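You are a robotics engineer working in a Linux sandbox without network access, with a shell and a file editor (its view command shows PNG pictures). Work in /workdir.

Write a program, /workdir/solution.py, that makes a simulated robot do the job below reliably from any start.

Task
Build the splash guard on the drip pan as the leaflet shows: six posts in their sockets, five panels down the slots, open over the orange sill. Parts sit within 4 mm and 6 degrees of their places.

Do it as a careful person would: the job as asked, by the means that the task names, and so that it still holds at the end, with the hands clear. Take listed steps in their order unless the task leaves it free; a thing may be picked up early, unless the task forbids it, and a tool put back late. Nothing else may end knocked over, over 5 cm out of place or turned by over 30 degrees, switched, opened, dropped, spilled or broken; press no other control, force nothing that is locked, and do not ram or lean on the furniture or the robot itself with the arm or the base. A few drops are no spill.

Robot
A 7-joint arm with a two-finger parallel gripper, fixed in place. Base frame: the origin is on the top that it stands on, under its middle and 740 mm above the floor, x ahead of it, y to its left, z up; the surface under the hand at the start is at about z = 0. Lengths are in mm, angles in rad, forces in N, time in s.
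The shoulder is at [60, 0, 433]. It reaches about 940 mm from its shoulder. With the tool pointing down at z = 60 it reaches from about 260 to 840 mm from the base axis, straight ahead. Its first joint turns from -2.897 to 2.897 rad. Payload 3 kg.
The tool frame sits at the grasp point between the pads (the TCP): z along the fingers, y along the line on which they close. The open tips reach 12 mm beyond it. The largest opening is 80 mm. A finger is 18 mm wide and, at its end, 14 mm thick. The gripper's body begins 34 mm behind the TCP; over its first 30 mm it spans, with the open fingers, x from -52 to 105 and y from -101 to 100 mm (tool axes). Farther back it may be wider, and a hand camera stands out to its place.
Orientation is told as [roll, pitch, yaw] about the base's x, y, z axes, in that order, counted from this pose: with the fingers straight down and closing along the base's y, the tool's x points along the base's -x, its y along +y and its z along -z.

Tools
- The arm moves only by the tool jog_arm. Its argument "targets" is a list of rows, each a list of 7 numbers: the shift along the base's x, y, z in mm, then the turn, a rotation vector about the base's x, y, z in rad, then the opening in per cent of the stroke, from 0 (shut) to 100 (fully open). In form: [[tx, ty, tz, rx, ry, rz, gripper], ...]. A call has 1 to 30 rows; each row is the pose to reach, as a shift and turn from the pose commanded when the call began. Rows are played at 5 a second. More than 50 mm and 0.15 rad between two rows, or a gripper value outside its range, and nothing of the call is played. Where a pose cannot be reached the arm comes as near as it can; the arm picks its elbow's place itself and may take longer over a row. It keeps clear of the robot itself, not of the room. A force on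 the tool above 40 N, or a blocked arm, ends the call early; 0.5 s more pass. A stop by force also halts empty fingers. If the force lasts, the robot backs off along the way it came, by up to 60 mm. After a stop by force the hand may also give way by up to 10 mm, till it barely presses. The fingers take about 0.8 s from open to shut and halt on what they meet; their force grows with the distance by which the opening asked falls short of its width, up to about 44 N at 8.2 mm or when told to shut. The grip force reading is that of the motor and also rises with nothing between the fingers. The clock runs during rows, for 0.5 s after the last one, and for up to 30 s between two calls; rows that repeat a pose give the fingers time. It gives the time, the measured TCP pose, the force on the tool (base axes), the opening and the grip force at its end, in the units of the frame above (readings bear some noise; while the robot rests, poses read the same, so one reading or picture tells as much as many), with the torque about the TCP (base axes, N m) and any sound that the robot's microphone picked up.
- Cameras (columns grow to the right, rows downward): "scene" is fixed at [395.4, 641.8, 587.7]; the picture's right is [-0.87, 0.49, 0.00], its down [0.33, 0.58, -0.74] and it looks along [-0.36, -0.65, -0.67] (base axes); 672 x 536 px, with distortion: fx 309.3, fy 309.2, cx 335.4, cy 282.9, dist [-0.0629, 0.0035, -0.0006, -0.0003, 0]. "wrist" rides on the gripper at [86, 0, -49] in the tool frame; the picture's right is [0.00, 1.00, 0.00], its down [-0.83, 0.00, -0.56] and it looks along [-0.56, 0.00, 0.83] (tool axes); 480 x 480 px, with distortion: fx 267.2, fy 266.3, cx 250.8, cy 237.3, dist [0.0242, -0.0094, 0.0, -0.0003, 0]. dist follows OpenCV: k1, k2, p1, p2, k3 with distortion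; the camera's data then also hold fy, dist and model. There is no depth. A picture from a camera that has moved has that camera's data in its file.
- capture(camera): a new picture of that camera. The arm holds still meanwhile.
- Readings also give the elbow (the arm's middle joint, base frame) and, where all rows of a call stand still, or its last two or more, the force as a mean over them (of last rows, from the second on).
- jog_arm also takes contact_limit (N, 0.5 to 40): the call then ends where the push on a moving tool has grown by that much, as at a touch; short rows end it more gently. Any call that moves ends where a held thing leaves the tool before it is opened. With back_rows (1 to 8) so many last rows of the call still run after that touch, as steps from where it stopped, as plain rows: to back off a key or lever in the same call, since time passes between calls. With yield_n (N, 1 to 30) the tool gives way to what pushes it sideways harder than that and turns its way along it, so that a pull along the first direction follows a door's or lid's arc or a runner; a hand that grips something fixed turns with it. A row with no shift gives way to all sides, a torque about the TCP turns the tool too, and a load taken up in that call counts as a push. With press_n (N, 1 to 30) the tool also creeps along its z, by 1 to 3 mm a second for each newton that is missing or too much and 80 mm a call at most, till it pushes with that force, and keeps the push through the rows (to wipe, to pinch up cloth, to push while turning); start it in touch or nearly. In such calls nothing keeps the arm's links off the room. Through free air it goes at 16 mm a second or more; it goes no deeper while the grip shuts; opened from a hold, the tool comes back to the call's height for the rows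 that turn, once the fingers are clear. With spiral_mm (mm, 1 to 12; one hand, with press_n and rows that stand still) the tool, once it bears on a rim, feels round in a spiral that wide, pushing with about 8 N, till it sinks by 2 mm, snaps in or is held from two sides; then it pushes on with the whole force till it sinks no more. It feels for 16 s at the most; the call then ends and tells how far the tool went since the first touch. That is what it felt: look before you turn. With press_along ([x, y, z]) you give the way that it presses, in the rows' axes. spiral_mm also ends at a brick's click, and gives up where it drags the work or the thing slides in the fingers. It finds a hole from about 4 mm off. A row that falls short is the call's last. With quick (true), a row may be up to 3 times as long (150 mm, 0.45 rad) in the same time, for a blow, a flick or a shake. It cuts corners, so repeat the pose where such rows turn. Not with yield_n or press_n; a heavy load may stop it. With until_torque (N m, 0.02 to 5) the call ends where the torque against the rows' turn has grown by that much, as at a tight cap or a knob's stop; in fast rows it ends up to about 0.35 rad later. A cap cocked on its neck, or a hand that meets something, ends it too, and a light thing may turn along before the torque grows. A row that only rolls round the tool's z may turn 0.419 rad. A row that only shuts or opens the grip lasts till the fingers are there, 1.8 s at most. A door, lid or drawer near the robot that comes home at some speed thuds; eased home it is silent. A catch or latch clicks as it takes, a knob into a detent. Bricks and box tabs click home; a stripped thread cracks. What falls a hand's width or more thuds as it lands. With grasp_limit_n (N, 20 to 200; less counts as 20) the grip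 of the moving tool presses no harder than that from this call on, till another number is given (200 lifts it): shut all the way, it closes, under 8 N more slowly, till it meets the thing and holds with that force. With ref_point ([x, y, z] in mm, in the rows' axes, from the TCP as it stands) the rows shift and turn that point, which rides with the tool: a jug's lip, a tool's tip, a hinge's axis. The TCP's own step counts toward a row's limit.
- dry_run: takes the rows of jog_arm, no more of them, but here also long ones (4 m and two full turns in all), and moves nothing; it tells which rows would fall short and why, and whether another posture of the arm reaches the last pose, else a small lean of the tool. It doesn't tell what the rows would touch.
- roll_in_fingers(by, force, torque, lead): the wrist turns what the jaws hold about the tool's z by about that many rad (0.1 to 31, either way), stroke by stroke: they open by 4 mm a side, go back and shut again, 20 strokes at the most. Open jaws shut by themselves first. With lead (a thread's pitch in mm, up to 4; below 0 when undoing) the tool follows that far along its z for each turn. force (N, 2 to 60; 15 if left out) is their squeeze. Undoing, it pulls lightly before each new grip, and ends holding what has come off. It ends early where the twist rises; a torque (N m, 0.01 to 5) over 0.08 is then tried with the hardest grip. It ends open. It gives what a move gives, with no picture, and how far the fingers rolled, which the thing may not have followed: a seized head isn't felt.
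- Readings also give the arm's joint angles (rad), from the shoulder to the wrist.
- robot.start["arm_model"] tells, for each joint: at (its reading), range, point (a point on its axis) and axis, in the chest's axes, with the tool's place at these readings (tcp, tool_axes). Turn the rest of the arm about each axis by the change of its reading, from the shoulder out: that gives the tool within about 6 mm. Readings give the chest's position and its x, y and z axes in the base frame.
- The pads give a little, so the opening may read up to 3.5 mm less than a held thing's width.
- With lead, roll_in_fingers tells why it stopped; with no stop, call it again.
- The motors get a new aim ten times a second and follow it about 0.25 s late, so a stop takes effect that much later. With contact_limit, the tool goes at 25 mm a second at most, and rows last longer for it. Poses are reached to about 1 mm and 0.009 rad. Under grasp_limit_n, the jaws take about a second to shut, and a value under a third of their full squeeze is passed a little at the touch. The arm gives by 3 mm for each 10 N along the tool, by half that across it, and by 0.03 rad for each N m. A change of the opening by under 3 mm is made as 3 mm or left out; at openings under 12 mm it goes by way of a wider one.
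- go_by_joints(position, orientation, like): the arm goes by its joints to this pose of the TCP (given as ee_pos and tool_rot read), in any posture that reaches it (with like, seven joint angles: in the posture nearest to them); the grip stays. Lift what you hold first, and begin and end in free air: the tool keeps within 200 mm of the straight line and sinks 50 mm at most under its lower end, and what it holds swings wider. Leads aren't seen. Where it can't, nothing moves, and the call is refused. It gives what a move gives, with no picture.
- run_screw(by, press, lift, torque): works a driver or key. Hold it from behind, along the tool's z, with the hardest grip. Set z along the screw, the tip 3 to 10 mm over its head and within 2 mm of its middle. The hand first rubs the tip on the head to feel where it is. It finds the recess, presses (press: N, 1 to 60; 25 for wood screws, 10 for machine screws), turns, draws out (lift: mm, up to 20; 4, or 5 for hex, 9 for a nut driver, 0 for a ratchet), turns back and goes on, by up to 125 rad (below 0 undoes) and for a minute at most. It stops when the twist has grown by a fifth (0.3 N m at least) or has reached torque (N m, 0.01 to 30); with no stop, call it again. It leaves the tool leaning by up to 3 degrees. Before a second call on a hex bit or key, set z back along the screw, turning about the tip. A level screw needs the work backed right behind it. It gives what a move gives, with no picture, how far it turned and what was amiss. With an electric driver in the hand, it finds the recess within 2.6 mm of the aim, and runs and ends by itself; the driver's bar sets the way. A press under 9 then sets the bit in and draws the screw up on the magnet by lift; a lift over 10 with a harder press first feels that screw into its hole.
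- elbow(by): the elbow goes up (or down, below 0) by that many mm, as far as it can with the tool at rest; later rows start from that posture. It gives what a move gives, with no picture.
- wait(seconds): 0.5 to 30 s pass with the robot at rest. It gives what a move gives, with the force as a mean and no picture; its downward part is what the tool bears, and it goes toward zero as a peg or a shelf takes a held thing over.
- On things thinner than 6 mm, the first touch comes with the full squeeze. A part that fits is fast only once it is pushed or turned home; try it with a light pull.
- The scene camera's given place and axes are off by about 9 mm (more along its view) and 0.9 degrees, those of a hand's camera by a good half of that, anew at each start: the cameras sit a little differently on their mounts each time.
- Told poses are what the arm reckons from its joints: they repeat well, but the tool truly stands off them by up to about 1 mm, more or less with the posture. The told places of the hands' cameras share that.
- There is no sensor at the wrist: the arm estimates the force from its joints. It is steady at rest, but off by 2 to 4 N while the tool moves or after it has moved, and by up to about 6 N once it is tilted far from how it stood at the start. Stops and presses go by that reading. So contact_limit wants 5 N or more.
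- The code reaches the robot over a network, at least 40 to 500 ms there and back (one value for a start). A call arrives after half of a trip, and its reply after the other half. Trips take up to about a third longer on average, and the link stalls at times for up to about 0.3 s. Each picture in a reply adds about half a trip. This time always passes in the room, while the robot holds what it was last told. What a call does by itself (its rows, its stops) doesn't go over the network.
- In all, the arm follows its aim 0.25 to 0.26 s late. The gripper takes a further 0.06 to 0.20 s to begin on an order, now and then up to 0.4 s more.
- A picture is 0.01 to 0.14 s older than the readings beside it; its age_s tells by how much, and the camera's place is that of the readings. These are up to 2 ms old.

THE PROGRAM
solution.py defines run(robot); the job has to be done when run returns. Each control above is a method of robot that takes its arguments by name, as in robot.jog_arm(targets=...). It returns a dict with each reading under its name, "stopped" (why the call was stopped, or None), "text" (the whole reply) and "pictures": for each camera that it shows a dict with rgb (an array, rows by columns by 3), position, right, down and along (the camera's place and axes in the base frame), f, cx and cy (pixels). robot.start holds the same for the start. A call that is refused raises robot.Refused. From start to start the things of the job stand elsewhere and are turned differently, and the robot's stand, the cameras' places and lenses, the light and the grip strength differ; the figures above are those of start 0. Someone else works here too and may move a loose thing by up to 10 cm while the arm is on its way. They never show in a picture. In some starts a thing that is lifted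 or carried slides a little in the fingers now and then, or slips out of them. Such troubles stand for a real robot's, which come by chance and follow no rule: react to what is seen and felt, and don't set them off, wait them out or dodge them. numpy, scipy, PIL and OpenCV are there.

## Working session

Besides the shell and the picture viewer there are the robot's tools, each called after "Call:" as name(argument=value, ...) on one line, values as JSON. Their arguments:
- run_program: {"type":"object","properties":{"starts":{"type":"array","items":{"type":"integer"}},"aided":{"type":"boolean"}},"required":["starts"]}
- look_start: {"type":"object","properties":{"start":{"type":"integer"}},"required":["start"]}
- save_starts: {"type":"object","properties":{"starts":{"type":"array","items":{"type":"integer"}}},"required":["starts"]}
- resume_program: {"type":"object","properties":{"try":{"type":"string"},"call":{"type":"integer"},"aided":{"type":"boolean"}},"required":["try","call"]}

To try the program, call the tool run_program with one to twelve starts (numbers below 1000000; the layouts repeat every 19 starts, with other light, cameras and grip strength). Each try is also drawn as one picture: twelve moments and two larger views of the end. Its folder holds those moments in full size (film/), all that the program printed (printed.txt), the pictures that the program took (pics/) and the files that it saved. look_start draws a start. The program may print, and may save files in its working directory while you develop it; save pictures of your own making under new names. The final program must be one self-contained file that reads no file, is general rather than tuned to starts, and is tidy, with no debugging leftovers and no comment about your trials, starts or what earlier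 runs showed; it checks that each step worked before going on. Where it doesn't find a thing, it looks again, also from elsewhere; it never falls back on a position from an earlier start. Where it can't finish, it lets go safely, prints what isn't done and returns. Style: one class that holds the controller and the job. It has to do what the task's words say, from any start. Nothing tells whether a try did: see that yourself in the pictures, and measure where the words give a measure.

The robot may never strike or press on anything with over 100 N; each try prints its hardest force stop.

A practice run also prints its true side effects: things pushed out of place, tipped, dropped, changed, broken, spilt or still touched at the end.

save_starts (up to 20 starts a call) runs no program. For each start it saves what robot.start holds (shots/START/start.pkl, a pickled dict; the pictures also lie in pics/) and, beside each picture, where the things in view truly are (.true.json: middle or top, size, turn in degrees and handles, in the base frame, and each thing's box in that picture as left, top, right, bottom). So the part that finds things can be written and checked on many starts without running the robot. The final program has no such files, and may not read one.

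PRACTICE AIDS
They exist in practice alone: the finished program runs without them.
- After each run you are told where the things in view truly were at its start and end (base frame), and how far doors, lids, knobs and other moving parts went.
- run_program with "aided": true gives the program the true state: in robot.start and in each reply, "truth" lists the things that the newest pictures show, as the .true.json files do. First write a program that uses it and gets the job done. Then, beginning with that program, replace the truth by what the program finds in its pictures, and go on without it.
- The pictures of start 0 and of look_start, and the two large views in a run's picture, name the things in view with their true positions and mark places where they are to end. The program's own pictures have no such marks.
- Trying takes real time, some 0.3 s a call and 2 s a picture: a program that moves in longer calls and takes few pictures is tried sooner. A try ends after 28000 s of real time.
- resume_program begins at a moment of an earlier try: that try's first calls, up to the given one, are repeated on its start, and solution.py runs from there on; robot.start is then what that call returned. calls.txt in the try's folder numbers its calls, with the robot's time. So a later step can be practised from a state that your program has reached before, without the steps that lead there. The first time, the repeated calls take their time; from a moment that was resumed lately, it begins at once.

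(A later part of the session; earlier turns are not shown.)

```bash
cd /workdir && cat src/10_head.py src/25_kinds.py
```

```text
"""Builds the splash guard: six posts into the pan's sockets, then five panels down their slots."""
import math
from itertools import islice, product
from types import SimpleNamespace as Record

import cv2
import numpy as np
from scipy import ndimage
from scipy.optimize import least_squares, linprog
from scipy.spatial.transform import Rotation

# The kit (mm).
BOARD_Z = 8.0
RIM_Z = 32.0
PAN_FLOOR_Z, PAN_INSIDE, PAN_OUTSIDE = 14.0, 100.0, 134.0
SOCKET_CIRCLE = 135.0
DISC_RADIUS = 13.3
POST_RADIUS = 12.0
POST_BODY = 85.0
POST_FOOT = 17.0
NOTCH_HALF = 3.8
CORE_RADIUS = 2.1
PANEL_LENGTH, PANEL_THICK, PANEL_HEIGHT, PANEL_CHAMFER = 125.0, 3.0, 80.0, 3.05
HOLDER_TOP_Z = 111.0
RACK_TOP_Z = 88.0

# The workplace, in the frame of the kit's board: x from the holder to the rack, y to the wall.
HOLDER_AT = np.array([-305.0, -5.0, 0.0])
HOLDER_GRID = np.array([(x, y) for x in (-65.0, 0.0, 65.0) for y in (-45.0, 45.0)])
PAN_AT = np.array([0.0, -70.0, RIM_Z])
RACK_AT = np.array([300.0, -4.0, 0.0])
FIXTURES = np.array([[(-2000, 12, 648), (2000, 2000, 2000)],       # the shelf
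                     [(-2000, 160, 616), (2000, 2000, 2000)],      # its brackets
                     [(-2000, 368, -200), (2000, 2000, 2000)]])    # the wall
BENCH = np.array([[(-2000, -2000, -200), (2000, 2000, 28)]])
LEAFLET_STEPS = np.array([[(-225, foot, 0), (225, 330, top)] for foot, top in ((171, 90), (217, 177), (264, 265))])
GROUND = np.array([[(-440, -160, 0), (440, 160, BOARD_Z)],         # the board
                   [(-400, -80, 0), (-210, 70, 26)],               # the holder
                   [(247, -120, 0), (263, 112, 28)],               # the rails of the rack
                   [(337, -120, 0), (353, 112, 28)]], float)
SPARE_SPOTS = [(-305, -120), (-250, -120), (-250, 112), (-175, 40)]
GUARD_BOX = np.array([(-150, -150, -RIM_Z), (150, 150, POST_BODY)])
LEAFLET = np.array([(x, 171 + 140 * t, 265 * t) for x in np.linspace(-225, 225, 31) for t in np.linspace(0, 1, 21)])

# The hand's body in the tool frame, as boxes (lower and upper corner) and as points on their edges.
HAND_BOXES = np.array([[(-32, -102, -110), (32, 102, -34)],
                       [(-52, -35, -110), (105, 35, -34)],
                       [(-48, -48, -290), (48, 48, -110)]], float)
HAND_POINTS = np.array([low + (high - low) * np.roll((share, a, b), axis) for low, high in HAND_BOXES
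                        for axis in range(3) for a in (0, 1) for b in (0, 1) for share in np.linspace(0, 1, 13)])
CAMERA_AT = np.array([86.0, 0.0, -49.0])
STROKE = 80.0
FINGER_TIP = 10.3
FINGER_END = 12.0
GIVE = 0.3                              # how far the arm yields to a newton
MAST_AT = np.array([-234.0, 165.0])     # the camera mast on the robot's stand, in the base frame

OVERSHOOT = 2.5     # a part is aimed this far below its seat
SEATED = 2.5        # and counts as home if it stands no prouder than this
PATIENCE = 12       # steps in a row that may pass without a further part in place
SHOVE = 19.0        # how far a leaning panel is pushed along, to free a corner of the one behind it
PINCH_ROLL = 0.122  # the hand's roll while one finger pushes a lying panel and the other rides over it

UP = np.array([0.0, 0.0, 1.0])
DOWNWARD = np.diag([-1.0, 1.0, -1.0])
ALL_ROUND = np.arange(12) * np.pi / 6


# ---------------------------------------------------------------- poses

def turn(vector):
    return Rotation.from_rotvec(vector).as_matrix()


def turn_vector(matrix):
    return Rotation.from_matrix(matrix).as_rotvec()


def turn_between(a, b):
    """Rotation vectors that turn the directions a onto the directions b."""
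    normal = np.cross(a, b)
    sine = np.linalg.norm(normal, axis=-1, keepdims=True)
    return normal / (sine + 1e-9) * np.arctan2(sine, (a * b).sum(-1, keepdims=True))


def pose(position=(0, 0, 0), rotation=None):
    frame = np.eye(4)
    frame[:3, 3] = position
    if rotation is not None:
        frame[:3, :3] = rotation
    return frame


def upright(position, yaw):
    return pose(position, turn(UP * yaw))


def yaw_of(frame):
    return math.atan2(frame[1, 0], frame[0, 0])


def heading(angle):
    angle = np.asarray(angle, float)
    return np.stack([np.cos(angle), np.sin(angle), np.zeros_like(angle)], -1)


def apply(frame, points):
    return np.asarray(points, float) @ frame[:3, :3].T + frame[:3, 3]


def inverse(frame):
    return pose(-frame[:3, :3].T @ frame[:3, 3], frame[:3, :3].T)


def shifted(frame, shift):
    return pose(frame[:3, 3] + shift, frame[:3, :3])


def nudged(frame, change):
    """The frame after a shift and a turn in its own axes."""
    return frame @ pose(change[:3], turn(change[3:6]))


def between(a, b, share):
    """The frame that share of the way from a to b."""
    spin = turn_vector(b[:3, :3] @ a[:3, :3].T)
    return pose(a[:3, 3] + share * (b[:3, 3] - a[:3, 3]), turn(share * spin) @ a[:3, :3])


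def gap(a, b):
    """Distance and angle between two frames."""
    return np.linalg.norm(a[:3, 3] - b[:3, 3]), np.linalg.norm(turn_vector(a[:3, :3] @ b[:3, :3].T))


def hand_pose(position, yaw, tilt=0.0):
    """The tool with its camera looking towards yaw; a positive tilt raises the camera."""
    return pose(position, turn(UP * yaw) @ turn([0, tilt, 0]) @ DOWNWARD)


def finger_box(opening):
    return np.array([(-9, -opening / 2 - 14, -34), (9, opening / 2 + 14, FINGER_END)])


def finger_ends(opening, margin=0.0):
    return np.array([(x, side * (opening / 2 + y), FINGER_END) for side in (-1, 1)
                     for x in (-9 - margin, 0, 9 + margin) for y in (-margin, 7, 14 + margin)])


def box_distance(points, boxes):
    """Distance from each point to the nearest of the boxes; negative inside."""
    outside = np.maximum(boxes[:, 0] - points[..., None, :], points[..., None, :] - boxes[:, 1])
    return (np.linalg.norm(np.maximum(outside, 0), axis=-1) + np.minimum(outside.max(-1), 0)).min(-1)


# ---------------------------------------------------------------- kinematics

def arm_chain(start):
    model = start["arm_model"]
    chest = pose(start["chest position"], np.array(start["chest axes"], float).T)
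    axes = np.array(model["axis"]) @ chest[:3, :3].T
    low, high = np.array(model["range"]).T
    tool = pose(model["tcp"], Rotation.from_matrix(np.array(model["tool_axes"]).T).as_matrix())
    return Record(at=np.array(model["at"]), low=low, high=high, points=apply(chest, model["point"]),
                  axes=axes / np.linalg.norm(axes, axis=1, keepdims=True), tool=chest @ tool)


def forward(chain, joints):
    """Tool frames, joint places and joint axes for rows of joint angles."""
    count = len(joints)
    rotation, shift = np.tile(np.eye(3), (count, 1, 1)), np.zeros((count, 3))
    places, axes = np.empty((count, 7, 3)), np.empty((count, 7, 3))
    for j in range(7):
        places[:, j] = rotation @ chain.points[j] + shift
        axes[:, j] = rotation @ chain.axes[j]
        rotation = rotation @ turn(np.outer(joints[:, j] - chain.at[j], chain.axes[j]))
        shift = places[:, j] - rotation @ chain.points[j]
    tools = np.tile(np.eye(4), (count, 1, 1))
    tools[:, :3, :3] = rotation @ chain.tool[:3, :3]
    tools[:, :3, 3] = rotation @ chain.tool[:3, 3] + shift
    return tools, places, axes


def solve_joints(chain, targets, joints, rounds):
    """Joint angles that reach the targets by least joint motion, and what they miss them by (mm)."""
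    lever = 300.0
    for _ in range(rounds):
        tools, places, axes = forward(chain, joints)
        error = np.c_[(targets[..., :3, 3] - tools[:, :3, 3]) / lever,
                      turn_vector(targets[..., :3, :3] @ tools[:, :3, :3].transpose(0, 2, 1))]
        jacobian = np.concatenate([np.cross(axes, tools[:, None, :3, 3] - places) / lever, axes], 2)
        normal = jacobian.transpose(0, 2, 1) @ jacobian + 1e-3 * np.eye(6)
        step = (jacobian @ np.linalg.solve(normal, error[..., None]))[..., 0]
        step *= np.minimum(1, 0.4 / (np.abs(step).max(1, keepdims=True) + 1e-9))
        joints = np.clip(joints + step, chain.low, chain.high)
    return joints, np.linalg.norm(error, axis=1) * lever


def seed_joints(chain, target):
    """A spread of postures from which to search for the target: elbow up or aside, wrist inside or outside."""
    offset = target[:3, 3] - chain.points[0]
    bearing = math.atan2(offset[1], offset[0])
    seeds = np.array([(bearing + swing, lean, -swing, bend, twist, nod, 0.0) for swing in np.linspace(-1.5, 1.5, 9)
                      for lean, bend, twist, nod in ((0.4, 2.2, 0.0, 0.9), (0.8, 2.2, 0.9 * swing, 0.9),
                                                     (0.2, 2.7, 2.4, -0.2), (0.2, 2.7, -2.4, -0.2))])
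    wanted = target[:3, 0] @ forward(chain, seeds)[0][:, :3, :3]
    middle = (chain.low[6] + chain.high[6]) / 2
    seeds[:, 6] = (np.arctan2(wanted[:, 1], wanted[:, 0]) - middle + np.pi) % (2 * np.pi) + middle - np.pi
    scatter = np.random.default_rng(0).normal(0, (0.5, 0.4, 0.5, 0.3, 1.2, 0.4, 0.8), (3, *seeds.shape))
    return np.clip(np.vstack([seeds, *(seeds + scatter)]), chain.low, chain.high)


def arm_spheres(places, axes):
    """Centres and radii of spheres that cover the elbow, the forearm and the wrist."""
    elbow, wrist, flange = places[:, 3], places[:, 4], places[:, 6]
    along, aside = axes[:, 4], axes[:, 5]
    top = wrist + along * ((elbow - wrist) * along).sum(1, keepdims=True)
    centres = [elbow + 60 * axes[:, 3], elbow - 60 * axes[:, 3], places[:, 2], top, top + 60 * along,
               top + 130 * along, top + 200 * along + 30 * aside, top + 290 * along + 75 * aside,
               wrist + 80 * aside, wrist, flange - 130 * axes[:, 6]]
    return np.stack(centres, 1), np.array([62, 62, 65, 62, 64, 64, 74, 60, 62, 66, 60.0])


def locate_disc(view, frame, half):
    """The frame of the empty socket that shows within half of the given one, or None."""
    grid = plan_grid(frame, half + 16, half + 16, 1.0)
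    for spot in peaks(disc_scores(view, grid, 1.0)[16:-16, 16:-16], 1, 0.35, 1):
        disc, borne = fit_edges(view, view.gray, disc_samples([0]) - outline(SOCKET_PLACES[0], 0, 0),
                                pose(grid[16:-16, 16:-16][spot], frame[:3, :3]),
                                (2, 2, 0.01, 1e-4, 1e-4, 1e-4), (2.5, 1.5), 3)
        if borne.mean() > 0.7:
            return disc
    return None


def locate_post(view, frame, half):
    """The frame of the post whose top shows within half of the given one, or None."""
    for top, _ in spot_post_tops(view, frame[:3, 3], half, 1):
        top, share = fit_post_top(view, top)
        if share > 0.5:
            return min((top @ third for third in THIRDS), key=lambda turned: gap(turned, frame)[1])
    return None


def locate_panel(view, frame, half):
    """The frame of the panel whose top edge shows within half of the given one's line, or None."""
    for top, mark in spot_panel_tops(view, frame, 1, half, 1):
        top, share = fit_panel_top(view, top)
        if share > 0.5 and mark > 0.5:
            return shifted(top, top[:3, 0] * ((frame[:3, 3] - top[:3, 3]) @ top[:3, 0]))
    return None


def shows_pan(view, frame):
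    """Whether the view bears the pan's frame out, by a socket or a post at most of its corners."""
    return sum(locate_disc(view, frame @ socket, 5) is not None
               or locate_post(view, frame @ socket @ pose(UP * POST_BODY), 5) is not None for socket in SOCKETS) > 3


def standing_posts(view, centre):
    tops = [fit_post_top(view, top) for top, _ in spot_post_tops(view, centre, 190, 10)]
    return [top for top, share in tops if share > 0.5]


def standing_panels(view, rack):
    tops = [fit_panel_top(view, top) for top, mark in spot_panel_tops(view, rack, 40, 140, 7) if mark > 0.5]
    return [top for top, share in tops if share > 0.8 and abs((inverse(rack) @ top)[0, 3]) < 35]


# ---------------------------------------------------------------- the kinds of part
# turns: the part's symmetries. grasps: tool frames in the part's frame. points, corners: its upper body and its ends.
# entry: how deep it goes into its seat. drops: from how high it may be let go. hover, step_back, step_aside: from
# where the seat is sighted. slack: how it may slide in the fingers. store: the box round its full stock.
# dithers: shifts of the aim, one for each try. tries: how many with one grip. swivels: how a miss may turn it there.
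# stock: the frames of the parts that stand ready, or None till they are looked for. placed: the filled seats.

def post_kind():
    styles = [(yaw, tilt) for tilt in np.radians([0, 12, -12, 22, -22, 32, 42]) for yaw in (np.pi / 3, 0.0)]
    ring = POST_RADIUS * heading(np.arange(8) * np.pi / 4)
    return Record(name="post", turns=THIRDS, thickness=2 * POST_RADIUS, opening=44.0, entry=POST_FOOT,
                  seats=[socket @ pose(UP * POST_BODY) for socket in SOCKETS],
                  grasps=[third @ hand_pose(-12 * UP, yaw, tilt) for yaw, tilt in styles for third in THIRDS],
                  grasp_costs=np.repeat([6 * abs(tilt) + 2 * (tilt < 0) + 0.5 * (yaw == 0) for yaw, tilt in styles], 3),
                  points=np.vstack([ring - depth * UP for depth in (0, 20, 40, 60, 80)]),
                  corners=np.array([0 * UP, -2 * POST_HALF * UP]),
                  drops=(0.0,), hover=62.0, step_back=30.0, step_aside=0.0,
                  dithers=[(0, 0), (0, 0), (1.5, 0), (-0.8, 1.3), (-0.8, -1.3)], tries=5, swivels=(), press_at=(0, 0),
                  locate=locate_post, silhouette=post_silhouette, contrast=0.5, slack=(4, 0.5, 4, 0.004, 0.07, 0.003),
                  lying=POST_LYING, is_round=True, extent=(45, 0, 0), rim=POST_RIM, channel="is_blue", rim_contrast=0.6,
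                  store=[(-382, -62, 0), (-228, 52, HOLDER_TOP_Z)], stock=None, placed=set())


def panel_kind():
    styles = [(0, 0), (12, 0), (-18, 0), (34, 0), (-34, 0), (18, 15), (34, 15), (18, 30), (34, 30), (34, 42),
              (52, 32), (52, 44), (59, 45), (54, 55), (-57, 0)]
    middles = (SOCKET_PLACES[:-1] + SOCKET_PLACES[1:]) / 2
    return Record(name="panel", turns=HALVES, thickness=PANEL_THICK, opening=26.0, entry=POST_BODY,
                  seats=[upright(middle + UP * PANEL_HEIGHT, (k + 2) * np.pi / 3) for k, middle in enumerate(middles)],
                  grasps=[half @ hand_pose((offset, 0, -6 if offset > 55 else -9), 0.0, math.radians(tilt))
                          for offset, tilt in styles for half in HALVES],
                  grasp_costs=np.repeat([abs(offset) / 12 + tilt / 10 for offset, tilt in styles], 2),
                  points=np.array(list(product(np.linspace(-0.5, 0.5, 11) * PANEL_LENGTH, [0], (0, -20, -40, -60)))),
                  corners=np.array([(end * PANEL_LENGTH / 2, 0, -z) for end in (-1, 1) for z in (0, PANEL_HEIGHT)]),
                  drops=(0.0, 10.0, 20.0, 30.0), hover=107.0, step_back=0.0, step_aside=40.0,
                  dithers=[(0, 0), (0, 0), (2, 0), (-2, 0), (0, 2), (0, -2), (4, 0), (-4, 0)], tries=1,
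                  swivels=(-0.26, -0.14, 0.14, 0.26), press_at=(0, 35, -35, 0),
                  locate=locate_panel, silhouette=panel_silhouette, contrast=0.15,
                  slack=(4, 0.5, 4, 0.004, 0.07, 0.003),
                  lying=PANEL_LYING, is_round=False, extent=(PANEL_LENGTH / 2, PANEL_HEIGHT / 2, 0), rim=PANEL_RIM,
                  channel="pale", rim_contrast=0.12,
                  store=[(237, -120, 0), (363, 112, RACK_TOP_Z)], stock=None, placed=set())


def pinched_kind(panels):
    """A panel that is held across its long edges, with the fingers pointing at its face."""
    upside_down = pose(-PANEL_HEIGHT * UP, turn([np.pi, 0, 0]))
    return Record(**{**vars(panels), "turns": HALVES + [half @ upside_down for half in HALVES],
                     "thickness": PANEL_HEIGHT - 1, "drops": (44.0, 52.0, 60.0, 68.0), "step_aside": 0.0,
                     "tries": 8, "swivels": (), "silhouette": face_silhouette, "slack": (4, 0.5, 2, 0.03, 0.06, 0.01)})
```

```bash
cd /workdir && cat src/40_job.py src/42_handling.py src/48_work.py
```

```text
    def sight_corners(self, view, half):
        """Where the view shows the pan's corners, each by its empty socket or by the top of its post."""
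        corners = {}
        for number, socket in enumerate(SOCKETS):
            if number in self.posts.placed:
                frame = locate_post(view, self.seat(self.posts, number), half)
            else:
                frame = locate_disc(view, self.pan @ socket, half)
            if frame is not None:
                corners[number] = np.r_[frame[:2, 3], RIM_Z]
        return corners

    def track_pan(self, view, seat):
        """Brings the pan's frame up to date, trusting most the corners next to the seat; tells how far it has moved."""
        corners = self.sight_corners(view, 8)
        places = apply(self.pan, SOCKET_PLACES)
        distances = np.linalg.norm((places - seat[:3, 3])[:, :2], axis=1)
        bearers = set(np.flatnonzero(distances < SOCKET_CIRCLE * 0.6))
        if len(corners) < len(bearers) or not bearers & set(corners):
            raise Setback("the pan is not where it was")
        seen = np.array([corners.get(number, place) for number, place in enumerate(places)])
        weights = [math.exp(-distance / 50) if number in corners else 1e-4 for number, distance in enumerate(distances)]
        self.pan = align(SOCKET_PLACES, seen, weights)
        return np.linalg.norm(apply(self.pan, SOCKET_PLACES) - places, axis=1).max()

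    def find_pan(self):
        """Finds the pan anew, wherever it has been moved, and returns a picture of it."""
        for place in [self.pan[:3, 3]] + [apply(self.board, PAN_AT + (x, -40, 0)) for x in (0, -120, 120)]:
            for view in self.views_of(place, 340, 130):
                pan = search_pan(view, place, 300, 6, least=4)
                if pan is None and self.calibrated:     # a fallen part may hide the sill
                    pan = self.pan
                if pan is not None and (not self.calibrated or shows_pan(view, pan)):
                    self.pan = pan
                    return view
        raise Setback("the pan is not to be seen")

    def fit_board(self, posts):
        """Corrects the board's frame by the posts in its holder; beyond doubt if they span the whole grid of holes."""
        seen, holes = np.array([post[:3, 3] * (1, 1, 0) for post in posts]), np.c_[HOLDER_GRID, np.zeros(6)]
        local = apply(inverse(self.board), seen)
        middle = (local.min(0) + local.max(0)) / 2
        distances = np.linalg.norm(local[:, None] - middle - holes, axis=2)
        if len(posts) > 2 and distances.min(1).max() < 20:
            self.board, self.board_doubt = align(HOLDER_AT + holes[distances.argmin(1)], seen), 0.0
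        elif self.board_doubt:
            self.board = self.board @ pose(middle - HOLDER_AT)

    def survey(self, kind, views, spot):
        """The parts that stand ready, from as many of the views as it takes to find one for each empty seat."""
        parts, seats = [], [self.seat(kind, number) for number in range(len(kind.seats))]
        for view in views:
            for part in spot(view):
                if min(gap(part, other)[0] for other in parts + seats) > 25:
                    parts.append(part)
            if len(parts) >= len(self.empty_seats(kind)):
                break
        return parts

    def survey_holder(self):
        """The posts that stand in the holder, nearest first."""
        centre = apply(self.board, HOLDER_AT + UP * HOLDER_TOP_Z)
        posts = self.survey(self.posts, self.views_of(centre, 220, 90), lambda view: standing_posts(view, centre))
        if posts:
            self.fit_board(posts)
        return sorted(posts, key=self.reach_to)

    def survey_rack(self):
        """The panels that stand in the rack, farthest first."""
        rack = self.board @ pose(RACK_AT + UP * RACK_TOP_Z)
        views = (view for lead, angles in ((110, (-90, 90)), (50, (-120, -60, 60, 120)))
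                 for view in islice(self.views_of(rack[:3, 3], 230, lead, yaw_of(rack) + np.radians(angles)), 1))
        panels = self.survey(self.panels, views, lambda view: standing_panels(view, rack))
        return sorted(panels, key=self.reach_to, reverse=True)

    def reach_to(self, frame):
        return np.linalg.norm((frame[:3, 3] - self.chain.points[0])[:2])

    # ------------------------------------------------------------ handling a part

    def misses_at(self, frame):
        """How often a grip has failed at about this place."""
        return sum(np.linalg.norm(place - frame[:3, 3]) < 20 for place in self.misses)

    def grip(self, kind, part, tool=None):
        """Shuts the fingers on the part, which they meet as the tool would in that pose."""
        self.set_opening(0)
        frame = inverse(self.tool if tool is None else tool) @ part
        self.held = Record(kind=kind, frame=frame, home=self.tool @ frame, guesses=[frame])
        self.check_grip()
        self.misses = [place for place in self.misses if np.linalg.norm(place - part[:3, 3]) > 55]

    def check_grip(self):
        if abs(self.width - self.held.kind.thickness) > 2:
            raise Setback(f"the {self.held.kind.name} is not in the fingers")

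    def fetch(self, kind, part, seat, look_again=True):
        """Takes a part from the stock, with a grip that also suits the seat."""
        self.misses.append(part[:3, 3])
        paths, costs = zip(*(self.seat_path(kind, seat, inverse(grasp)) for grasp in kind.grasps))
        seating = self.path_costs(paths, costs).reshape(-1, len(kind.turns)).min(1).repeat(len(kind.turns))
        paths = [self.lift_path(kind, part, grasp) for grasp in kind.grasps]
        taking = kind.grasp_costs + self.crowding([path[0] for path in paths], part)
        choice = self.travel_to_best(paths, taking + seating)
        self.opening = kind.opening
        self.glide(paths[choice][2 if kind is self.posts else -1])
        seen = kind.locate(self.look(), part, 8) if look_again else part
        if seen is None and self.misses_at(part) % 5 == 2:
            seen = part
        if seen is None or (kind is self.panels and gap(seen, part)[1] > 0.05):
            raise Setback(f"the {kind.name} does not stand as it seemed to")
        path = self.lift_path(kind, seen, kind.grasps[choice])
        self.glide(path[1])
        self.glide(path[0], step=5, contact_limit=12)
        self.grip(kind, seen, path[0])
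        kind.stock = [other for other in kind.stock if other is not part]
        self.glide(path[1], path[-1])
        self.sight_held(self.look())

    def sight_held(self, view):
        """Finds how the part sits in the fingers now, and tells by what angle it has turned there.

        The search also starts from the earlier guesses, so that one wrong sighting does not last.
        """
        self.check_grip()
        guesses = [self.held.frame]
        for guess in reversed(self.held.guesses):
            if all(np.dot(gap(guess, other), (1, 80)) > 4 for other in guesses):
                guesses.append(guess)
        frame, mark = max((fit_held(view, self.held.kind, guess) for guess in guesses), key=lambda fit: fit[1])
        if mark > 0.33:
            self.held.frame = frame
            self.held.guesses.append(frame)
        return gap(guesses[0], self.held.frame)[1]

    def lower(self, height, limit=8, insist_within=np.inf):
        """Lowers the tool to that height, or till something stops it; tells how far above the height it ends."""
        for _ in range(3):
            before = self.tool[2, 3] - height
            self.jog(shifted(self.aim, UP * (height - self.aim[2, 3])), step=4, contact_limit=limit)
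            if not 5 < self.tool[2, 3] - height < min(before - 1.5, insist_within):
                break
        return self.tool[2, 3] - height

    def let_go(self):
        """Opens the fingers. A pinched panel fills their stroke, so they are peeled off it, then shut as a check."""
        held, self.held = self.held, None
        if held.kind is not self.pinched:
            return self.set_opening(held.kind.opening - 4)
        self.set_opening(STROKE)
        side = 1 if self.aim[2, 1] > 0 else -1
        pivot = pose((held.frame @ PANEL_LYING)[2, 3] * UP)
        peeled = [self.aim @ pivot @ pose(rotation=turn([side * angle, 0, 0])) @ inverse(pivot)
                  for angle in (0.05, 0.1, 0.2, 0.3)]
        peeled = [shifted(tool, UP * max(0, 1 - self.ground_room(tool, finger_ends(STROKE)))) for tool in peeled]
        clear = shifted(peeled[-1], self.aim[:3, :3] @ (0, 7 * side, -5))
        self.jog(*peeled, clear, shifted(clear, -32 * self.aim[:3, 2]), step=10)
        self.set_opening(0)
        if self.width > 2:
            self.held = held
            raise Setback("the panel stays between the fingers")

    def rest_at(self, frames):
        """Lowers the held part to the frame that suits the arm best; returns the shifts that lead up again."""
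        kind = self.held.kind
        paths = [self.lift_path(kind, frame, inverse(self.held.frame)) for frame in frames]
        path = paths[self.travel_to_best(paths, self.crowding([path[0] for path in paths]))]
        self.glide(path[1])
        if self.lower(path[0][2, 3] - 2 * OVERSHOOT, 6) > 12 and kind is not self.pinched:
            self.bear_down(spiral_mm=8)
        if self.tool[2, 3] > path[0][2, 3] + 7:
            raise Setback(f"the {kind.name} does not come to rest")
        self.lost_at = (self.tool @ self.held.frame)[:3, 3]
        return [(frame - path[0])[:3, 3] for frame in (path[1], path[-1])]

    def set_down(self, frames):
        shifts = self.rest_at(frames)
        self.let_go()
        self.glide(*(shifted(self.aim, shift) for shift in shifts))

    def put_back(self):
        """Returns the held part, if there is one, to where it was taken from; a pinched panel is laid on the rack."""
        if self.held:
            homes = [self.held.home @ turned for turned in self.held.kind.turns]
            self.set_down(self.rack_rests() if self.held.kind is self.pinched else homes)
            self.posts.stock = self.panels.stock = None

    def insert(self, kind, number, turned, dither):
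        """Sights the seat and lowers the held part into it. Tells how proud it stands, or None if it stays out."""
        for _ in range(3):
            self.glide(self.seat_path(kind, self.seat(kind, number) @ turned, self.held.frame)[0][2])
            view = self.look()
            swivel = self.sight_held(view)
            moved_by = 0.0 if kind is self.pinched else self.track_pan(view, self.seat(kind, number))
            if swivel < 0.04 and moved_by < 6:
                break
        seat = self.seat(kind, number) @ pose((*dither, 0)) @ turned
        (bottom, mouth, _, _), _ = self.seat_path(kind, seat, self.held.frame)
        self.glide(shifted(mouth, UP * 8), mouth)
        short = self.lower(bottom[2, 3] - OVERSHOOT, insist_within=50) - OVERSHOOT
        self.check_grip()
        if short < 9:
            return self.tool[2, 3] - (seat @ inverse(self.held.frame))[2, 3]
        self.glide(shifted(mouth, UP * 15), step=15)
        return None

    def install(self, number):
        """Puts the held part into that seat and makes sure that it sits there. If it stays out, it is put back."""
        kind = self.held.kind
        plans = [self.seat_path(kind, self.seat(kind, number) @ turned, self.held.frame) for turned in kind.turns]
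        turned = kind.turns[self.travel_to_best(*zip(*plans))]
        for _ in range(kind.tries):
            proud = self.insert(kind, number, turned, kind.dithers[self.failed_entries % len(kind.dithers)])
            if proud is not None:
                break
            self.failed_entries += 1
        else:
            self.held.guesses += [pose(rotation=turn([0, angle, 0])) @ self.held.frame for angle in kind.swivels]
            self.sight_held(self.look())
            self.get_clear()
            self.put_back()
            raise Setback(f"the {kind.name} does not enter its seat")
        self.failed_entries = 0
        (_, mouth, hover, top), _ = self.seat_path(kind, self.seat(kind, number) @ turned, self.held.frame)
        self.let_go()
        kind.placed.add(number)
        if proud > SEATED:
            self.glide(shifted(self.aim, UP * (top[2, 3] - self.aim[2, 3])))
            self.press_home(kind, number)
        else:
            self.glide(shifted(self.aim, UP * max(32, mouth[2, 3] - self.aim[2, 3])), hover)
        if not (self.shows_seated(kind, number, self.look()) or self.is_seated(kind, number)):
            raise Setback(f"the {kind.name} is not seen in its seat")

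    def shows_seated(self, kind, number, view):
        seat = self.seat(kind, number)
        part = kind.locate(view, seat, 6)
        return part is not None and np.linalg.norm(apply(part - seat, kind.corners), axis=1).max() < 7

    def is_seated(self, kind, number):
        return any(self.shows_seated(kind, number, view) for view in self.views_of_seat(self.seat(kind, number)))

    def views_of_seat(self, seat, height=190, lead=70):
        return self.views_of(seat[:3, 3], height, lead, yaw_of(seat) + np.array([2, -2, 1, -1, 3, -3]) * np.pi / 4)

    def press_home(self, kind, number):
        """Pushes a part that stands proud down with the shut fingers, and feels that it is home."""
        seat = self.seat(kind, number)
        self.set_opening(0)
        for offset in kind.press_at:
            tools = [seat @ hand_pose((offset, 0, FINGER_TIP + 9 * tilt), quarter * np.pi / 2, tilt)
                     for tilt in (0.0, 0.4) for quarter in range(4)]
            paths = [[shifted(tool, UP * height) for height in (0, 40, 85, 110)] for tool in tools]
            path = paths[self.travel_to_best(paths, np.repeat((0, 8), 4) + self.crowding([path[1] for path in paths]))]
            self.glide(path[2])
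            proud = self.lower(path[0][2, 3] - OVERSHOOT, 14) - OVERSHOOT
            self.glide(path[-1])
            if proud < SEATED + 1:
                return
        kind.placed.remove(number)
        self.lost_at = seat[:3, 3]
        raise Setback(f"the {kind.name} does not go home")

    # ------------------------------------------------------------ the job

    def inspect(self):
        """Looks which seats are filled: over the whole pan, and from close by wherever that comes as a surprise."""
        view = self.find_pan()
        for kind in (self.posts, self.panels):
            for number in range(len(kind.seats)):
                expected = number in kind.placed
                if self.shows_seated(kind, number, view) != expected and self.is_seated(kind, number) != expected:
                    kind.placed ^= {number}

    def get_clear(self):
        """Raises the hand into free air from wherever it has stopped."""
        if self.held and abs(self.width - self.held.kind.thickness) > 2:
            self.held, self.lost_at = None, self.tool[:3, 3]
        if not self.held and self.width > 2:
            self.opening = min(max(self.width + 6, 30), STROKE)
        self.jog(shifted(self.aim, UP * max(0, 215 - self.aim[2, 3])))

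    def regain_footing(self):
        """After a setback: looks again at what may have changed."""
        self.get_clear()
        self.posts.stock = self.panels.stock = None
        if self.held and abs(self.held.home[2, 2]) < 0.6:
            self.put_back()
        if self.calibrated:
            self.inspect()

    def missing(self):
        return [(kind, number) for kind in (self.posts, self.panels) for number in self.empty_seats(kind)]

    def next_seat(self):
        """Posts come first, and seats near the wall. Those that a fallen panel could be brought to come last."""
        def urgency(number):
            awkwardness = min(self.level_cost(number), 20) if kind is self.panels else 0
            return awkwardness, (inverse(self.board) @ self.seat(kind, number))[1, 3]

        kind = self.posts if self.empty_seats(self.posts) else self.panels
        return kind, max(self.empty_seats(kind), key=urgency)

    def take(self, kind, seat):
        """Gets a part into the fingers, or sees to one that has fallen if the stock has no more."""
        if not kind.stock:
            kind.stock = self.survey_holder() if kind is self.posts else self.survey_rack()
        part = min(kind.stock, key=self.misses_at, default=None)
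        if part is not None and self.misses_at(part) % 5 < 2:
            return self.fetch(kind, part, seat)
        if part is not None:
            self.misses.append(part[:3, 3])
        self.recover(kind, seat)

    def deliver(self, first):
        """Installs the held part in that seat or, if the grip does not allow it, in another; else puts it back."""
        for number in sorted(self.empty_seats(self.held.kind), key=lambda number: number != first):
            try:
                return self.install(number)
            except OutOfReach:
                if not self.held:
                    raise
        self.put_back()
        raise OutOfReach("no seat is within reach of this grip")

    def step(self):
        """Does the next piece of the job; tells whether all of it is done."""
        if not self.calibrated:
            self.find_board()
            self.find_pan()
            self.calibrate()
        if not self.missing():
            self.inspect()
            return not self.missing()
        kind, number = self.next_seat()
        if self.held and self.held.kind is not kind:
            self.put_back()
        if not self.held:
            self.take(kind, self.seat(kind, number))
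        if self.held:
            self.deliver(number)
        return False

    def release(self):
        """Sets the held part down on whatever lies below it."""
        if self.held:
            self.lower(BOARD_Z + FINGER_END, 6)
            self.let_go()

    def give_up(self):
        """Lets go safely and tells what is left to do."""
        for action in (self.get_clear, self.put_back, self.release, self.get_clear):
            try:
                action()
            except self.setbacks as setback:
                print(f"Setback: {setback}.")
        left = [f"{kind.name} {number + 1}" for kind, number in self.missing()]
        print("Not done:", f"not in place: {', '.join(left)}." if left else "the last look over the guard.")

    def build(self):
        """Works step by step, as long as setbacks are followed by progress."""
        patience, fewest, is_upset = PATIENCE, len(self.missing()), False
        while patience:
            patience -= 1
            try:
                if is_upset:
                    self.regain_footing()
                    is_upset = False
                if self.step():
                    return print("The splash guard is built.")
            except self.setbacks as setback:
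                print(f"Setback: {setback}.")
                is_upset = True
            if len(self.missing()) < fewest:
                patience, fewest = PATIENCE, len(self.missing())
        self.give_up()


def run(robot):
    GuardBuilder(robot).build()
```

View /workdir/runs/082_start1045/film.png

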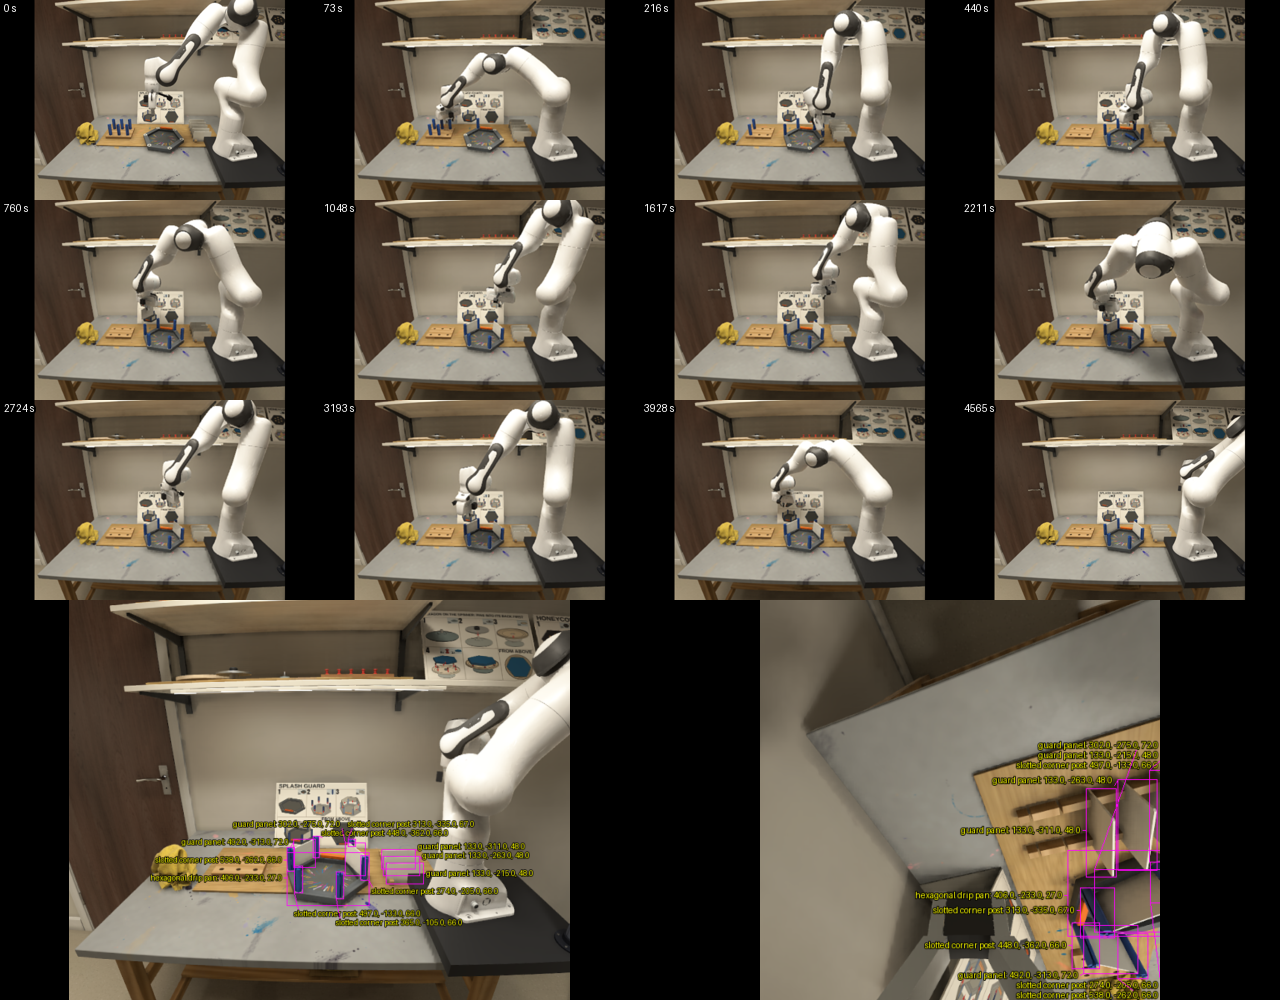

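```bash
cd /workdir && head -230 runs/082_start1045/calls.txt | cut -c1-150
```

```text
1 0.2 s capture
2 0.9 s capture
3 4.5 s go_by_joints
4 4.9 s capture
5 8.7 s go_by_joints
6 9.1 s capture
7 11.0 s go_by_joints
8 11.4 s capture
9 14.4 s go_by_joints
10 14.8 s capture
11 17.7 s go_by_joints
12 18.1 s capture
13 21.1 s go_by_joints
14 21.5 s capture
15 25.1 s go_by_joints
16 27.4 s go_by_joints
17 27.8 s capture
18 32.2 s go_by_joints
19 32.7 s dry_run
20 34.4 s jog_arm
21 34.9 s capture
22 36.9 s jog_arm
23 39.4 s jog_arm
24 41.1 s jog_arm
25 43.3 s jog_arm
26 43.7 s capture
27 46.5 s go_by_joints
28 46.9 s dry_run
29 48.6 s jog_arm
30 49.0 s capture
31 51.3 s jog_arm
32 51.8 s capture
33 54.1 s jog_arm
34 56.8 s jog_arm
35 58.5 s jog_arm
36 60.3 s jog_arm
37 60.7 s capture
38 65.2 s go_by_joints
39 65.6 s dry_run
40 67.4 s jog_arm
41 67.8 s capture
42 69.8 s jog_arm
43 72.5 s jog_arm
44 74.2 s jog_arm
45 76.4 s jog_arm
46 76.8 s capture
47 80.4 s go_by_joints
48 80.9 s dry_run
49 82.6 s jog_arm
50 83.1 s capture
51 85.3 s jog_arm
52 85.8 s capture
53 88.1 s jog_arm
54 90.7 s jog_arm
55 92.2 s jog_arm
56 94.0 s jog_arm
57 94.4 s capture
58 99.6 s go_by_joints
59 100.0 s dry_run
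60 101.7 s jog_arm
61 102.2 s capture
62 104.1 s jog_arm
63 106.7 s jog_arm
64 108.4 s jog_arm
65 110.6 s jog_arm
66 111.0 s capture
67 114.2 s go_by_joints
68 114.6 s dry_run
69 116.3 s jog_arm
70 116.8 s capture
71 119.2 s jog_arm
72 119.6 s capture
73 122.0 s jog_arm
74 124.6 s jog_arm
75 126.1 s jog_arm
76 127.8 s jog_arm
77 128.3 s capture
78 133.2 s go_by_joints
79 133.6 s dry_run
80 135.3 s jog_arm
81 135.7 s capture
82 137.7 s jog_arm
83 140.3 s jog_arm
84 142.0 s jog_arm
85 144.2 s jog_arm
86 144.6 s capture
87 147.6 s go_by_joints
88 150.0 s go_by_joints
89 150.4 s dry_run
90 152.2 s jog_arm
91 152.6 s capture
92 154.6 s jog_arm
93 156.3 s go_by_joints
94 156.8 s capture
95 159.5 s go_by_joints
96 159.9 s capture
97 163.4 s go_by_joints
98 163.8 s capture
99 167.1 s go_by_joints
100 167.5 s capture
101 170.8 s go_by_joints
102 171.3 s dry_run
103 172.6 s jog_arm
104 173.7 s jog_arm
105 176.3 s go_by_joints
106 176.8 s capture
107 179.5 s go_by_joints
108 179.9 s capture
109 183.4 s go_by_joints
110 183.9 s capture
111 187.4 s go_by_joints
112 187.8 s capture
113 190.4 s go_by_joints
114 192.6 s go_by_joints
115 193.0 s dry_run
116 194.8 s jog_arm
117 195.9 s jog_arm
118 197.3 s jog_arm
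119 199.9 s go_by_joints
120 200.4 s capture
121 203.6 s go_by_joints
122 204.0 s capture
123 207.8 s go_by_joints
124 208.2 s dry_run
125 210.0 s jog_arm
126 210.4 s capture
127 212.5 s jog_arm
128 212.9 s capture
129 215.6 s jog_arm
130 217.9 s jog_arm
131 219.3 s jog_arm
132 221.0 s jog_arm
133 223.3 s jog_arm
134 225.1 s jog_arm
135 228.4 s go_by_joints
136 230.8 s go_by_joints
137 233.2 s go_by_joints
138 233.6 s dry_run
139 235.2 s jog_arm
140 240.5 s jog_arm
141 242.7 s jog_arm
142 243.1 s capture
143 245.7 s go_by_joints
144 246.1 s capture
145 249.5 s go_by_joints
146 249.9 s capture
147 255.4 s go_by_joints
148 255.8 s capture
149 257.2 s jog_arm
150 259.0 s go_by_joints
151 259.5 s capture
152 263.4 s go_by_joints
153 263.8 s capture
154 267.3 s go_by_joints
155 267.7 s capture
156 273.1 s go_by_joints
157 273.6 s capture
158 276.9 s go_by_joints
159 279.4 s go_by_joints
160 279.9 s capture
161 282.9 s go_by_joints
162 283.3 s capture
163 286.3 s go_by_joints
164 286.7 s capture
165 291.7 s go_by_joints
166 292.2 s dry_run
167 293.9 s jog_arm
168 294.3 s capture
169 296.3 s jog_arm
170 298.9 s jog_arm
171 300.6 s jog_arm
172 302.7 s jog_arm
173 303.1 s capture
174 306.4 s go_by_joints
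175 308.9 s go_by_joints
176 309.3 s dry_run
177 311.0 s jog_arm
178 311.4 s capture
179 313.7 s jog_arm
180 314.1 s capture
181 316.4 s jog_arm
182 319.0 s jog_arm
183 320.6 s jog_arm
184 322.3 s jog_arm
185 322.7 s capture
186 327.7 s go_by_joints
187 330.5 s go_by_joints
188 331.0 s dry_run
189 332.7 s jog_arm
190 333.1 s capture
191 335.1 s jog_arm
192 337.8 s jog_arm
193 339.6 s jog_arm
194 341.8 s jog_arm
195 342.2 s capture
196 346.4 s go_by_joints
197 346.8 s dry_run
198 348.6 s jog_arm
199 349.0 s capture
200 351.2 s jog_arm
201 351.6 s capture
202 354.0 s jog_arm
203 356.5 s jog_arm
204 358.0 s jog_arm
205 359.8 s jog_arm
206 360.2 s capture
207 363.5 s go_by_joints
208 363.9 s capture
209 366.9 s go_by_joints
210 367.3 s capture
211 370.3 s go_by_joints
212 370.7 s capture
213 372.6 s go_by_joints
214 373.0 s capture
215 375.9 s go_by_joints
216 376.4 s capture
217 379.3 s go_by_joints
218 379.7 s capture
219 389.1 s go_by_joints
220 389.6 s capture
221 392.5 s go_by_joints
222 392.9 s capture
223 395.8 s go_by_joints
224 396.2 s capture
225 406.6 s go_by_joints
226 408.8 s go_by_joints
227 409.2 s capture
228 412.1 s go_by_joints
229 412.6 s capture
230 415.6 s go_by_joints
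```

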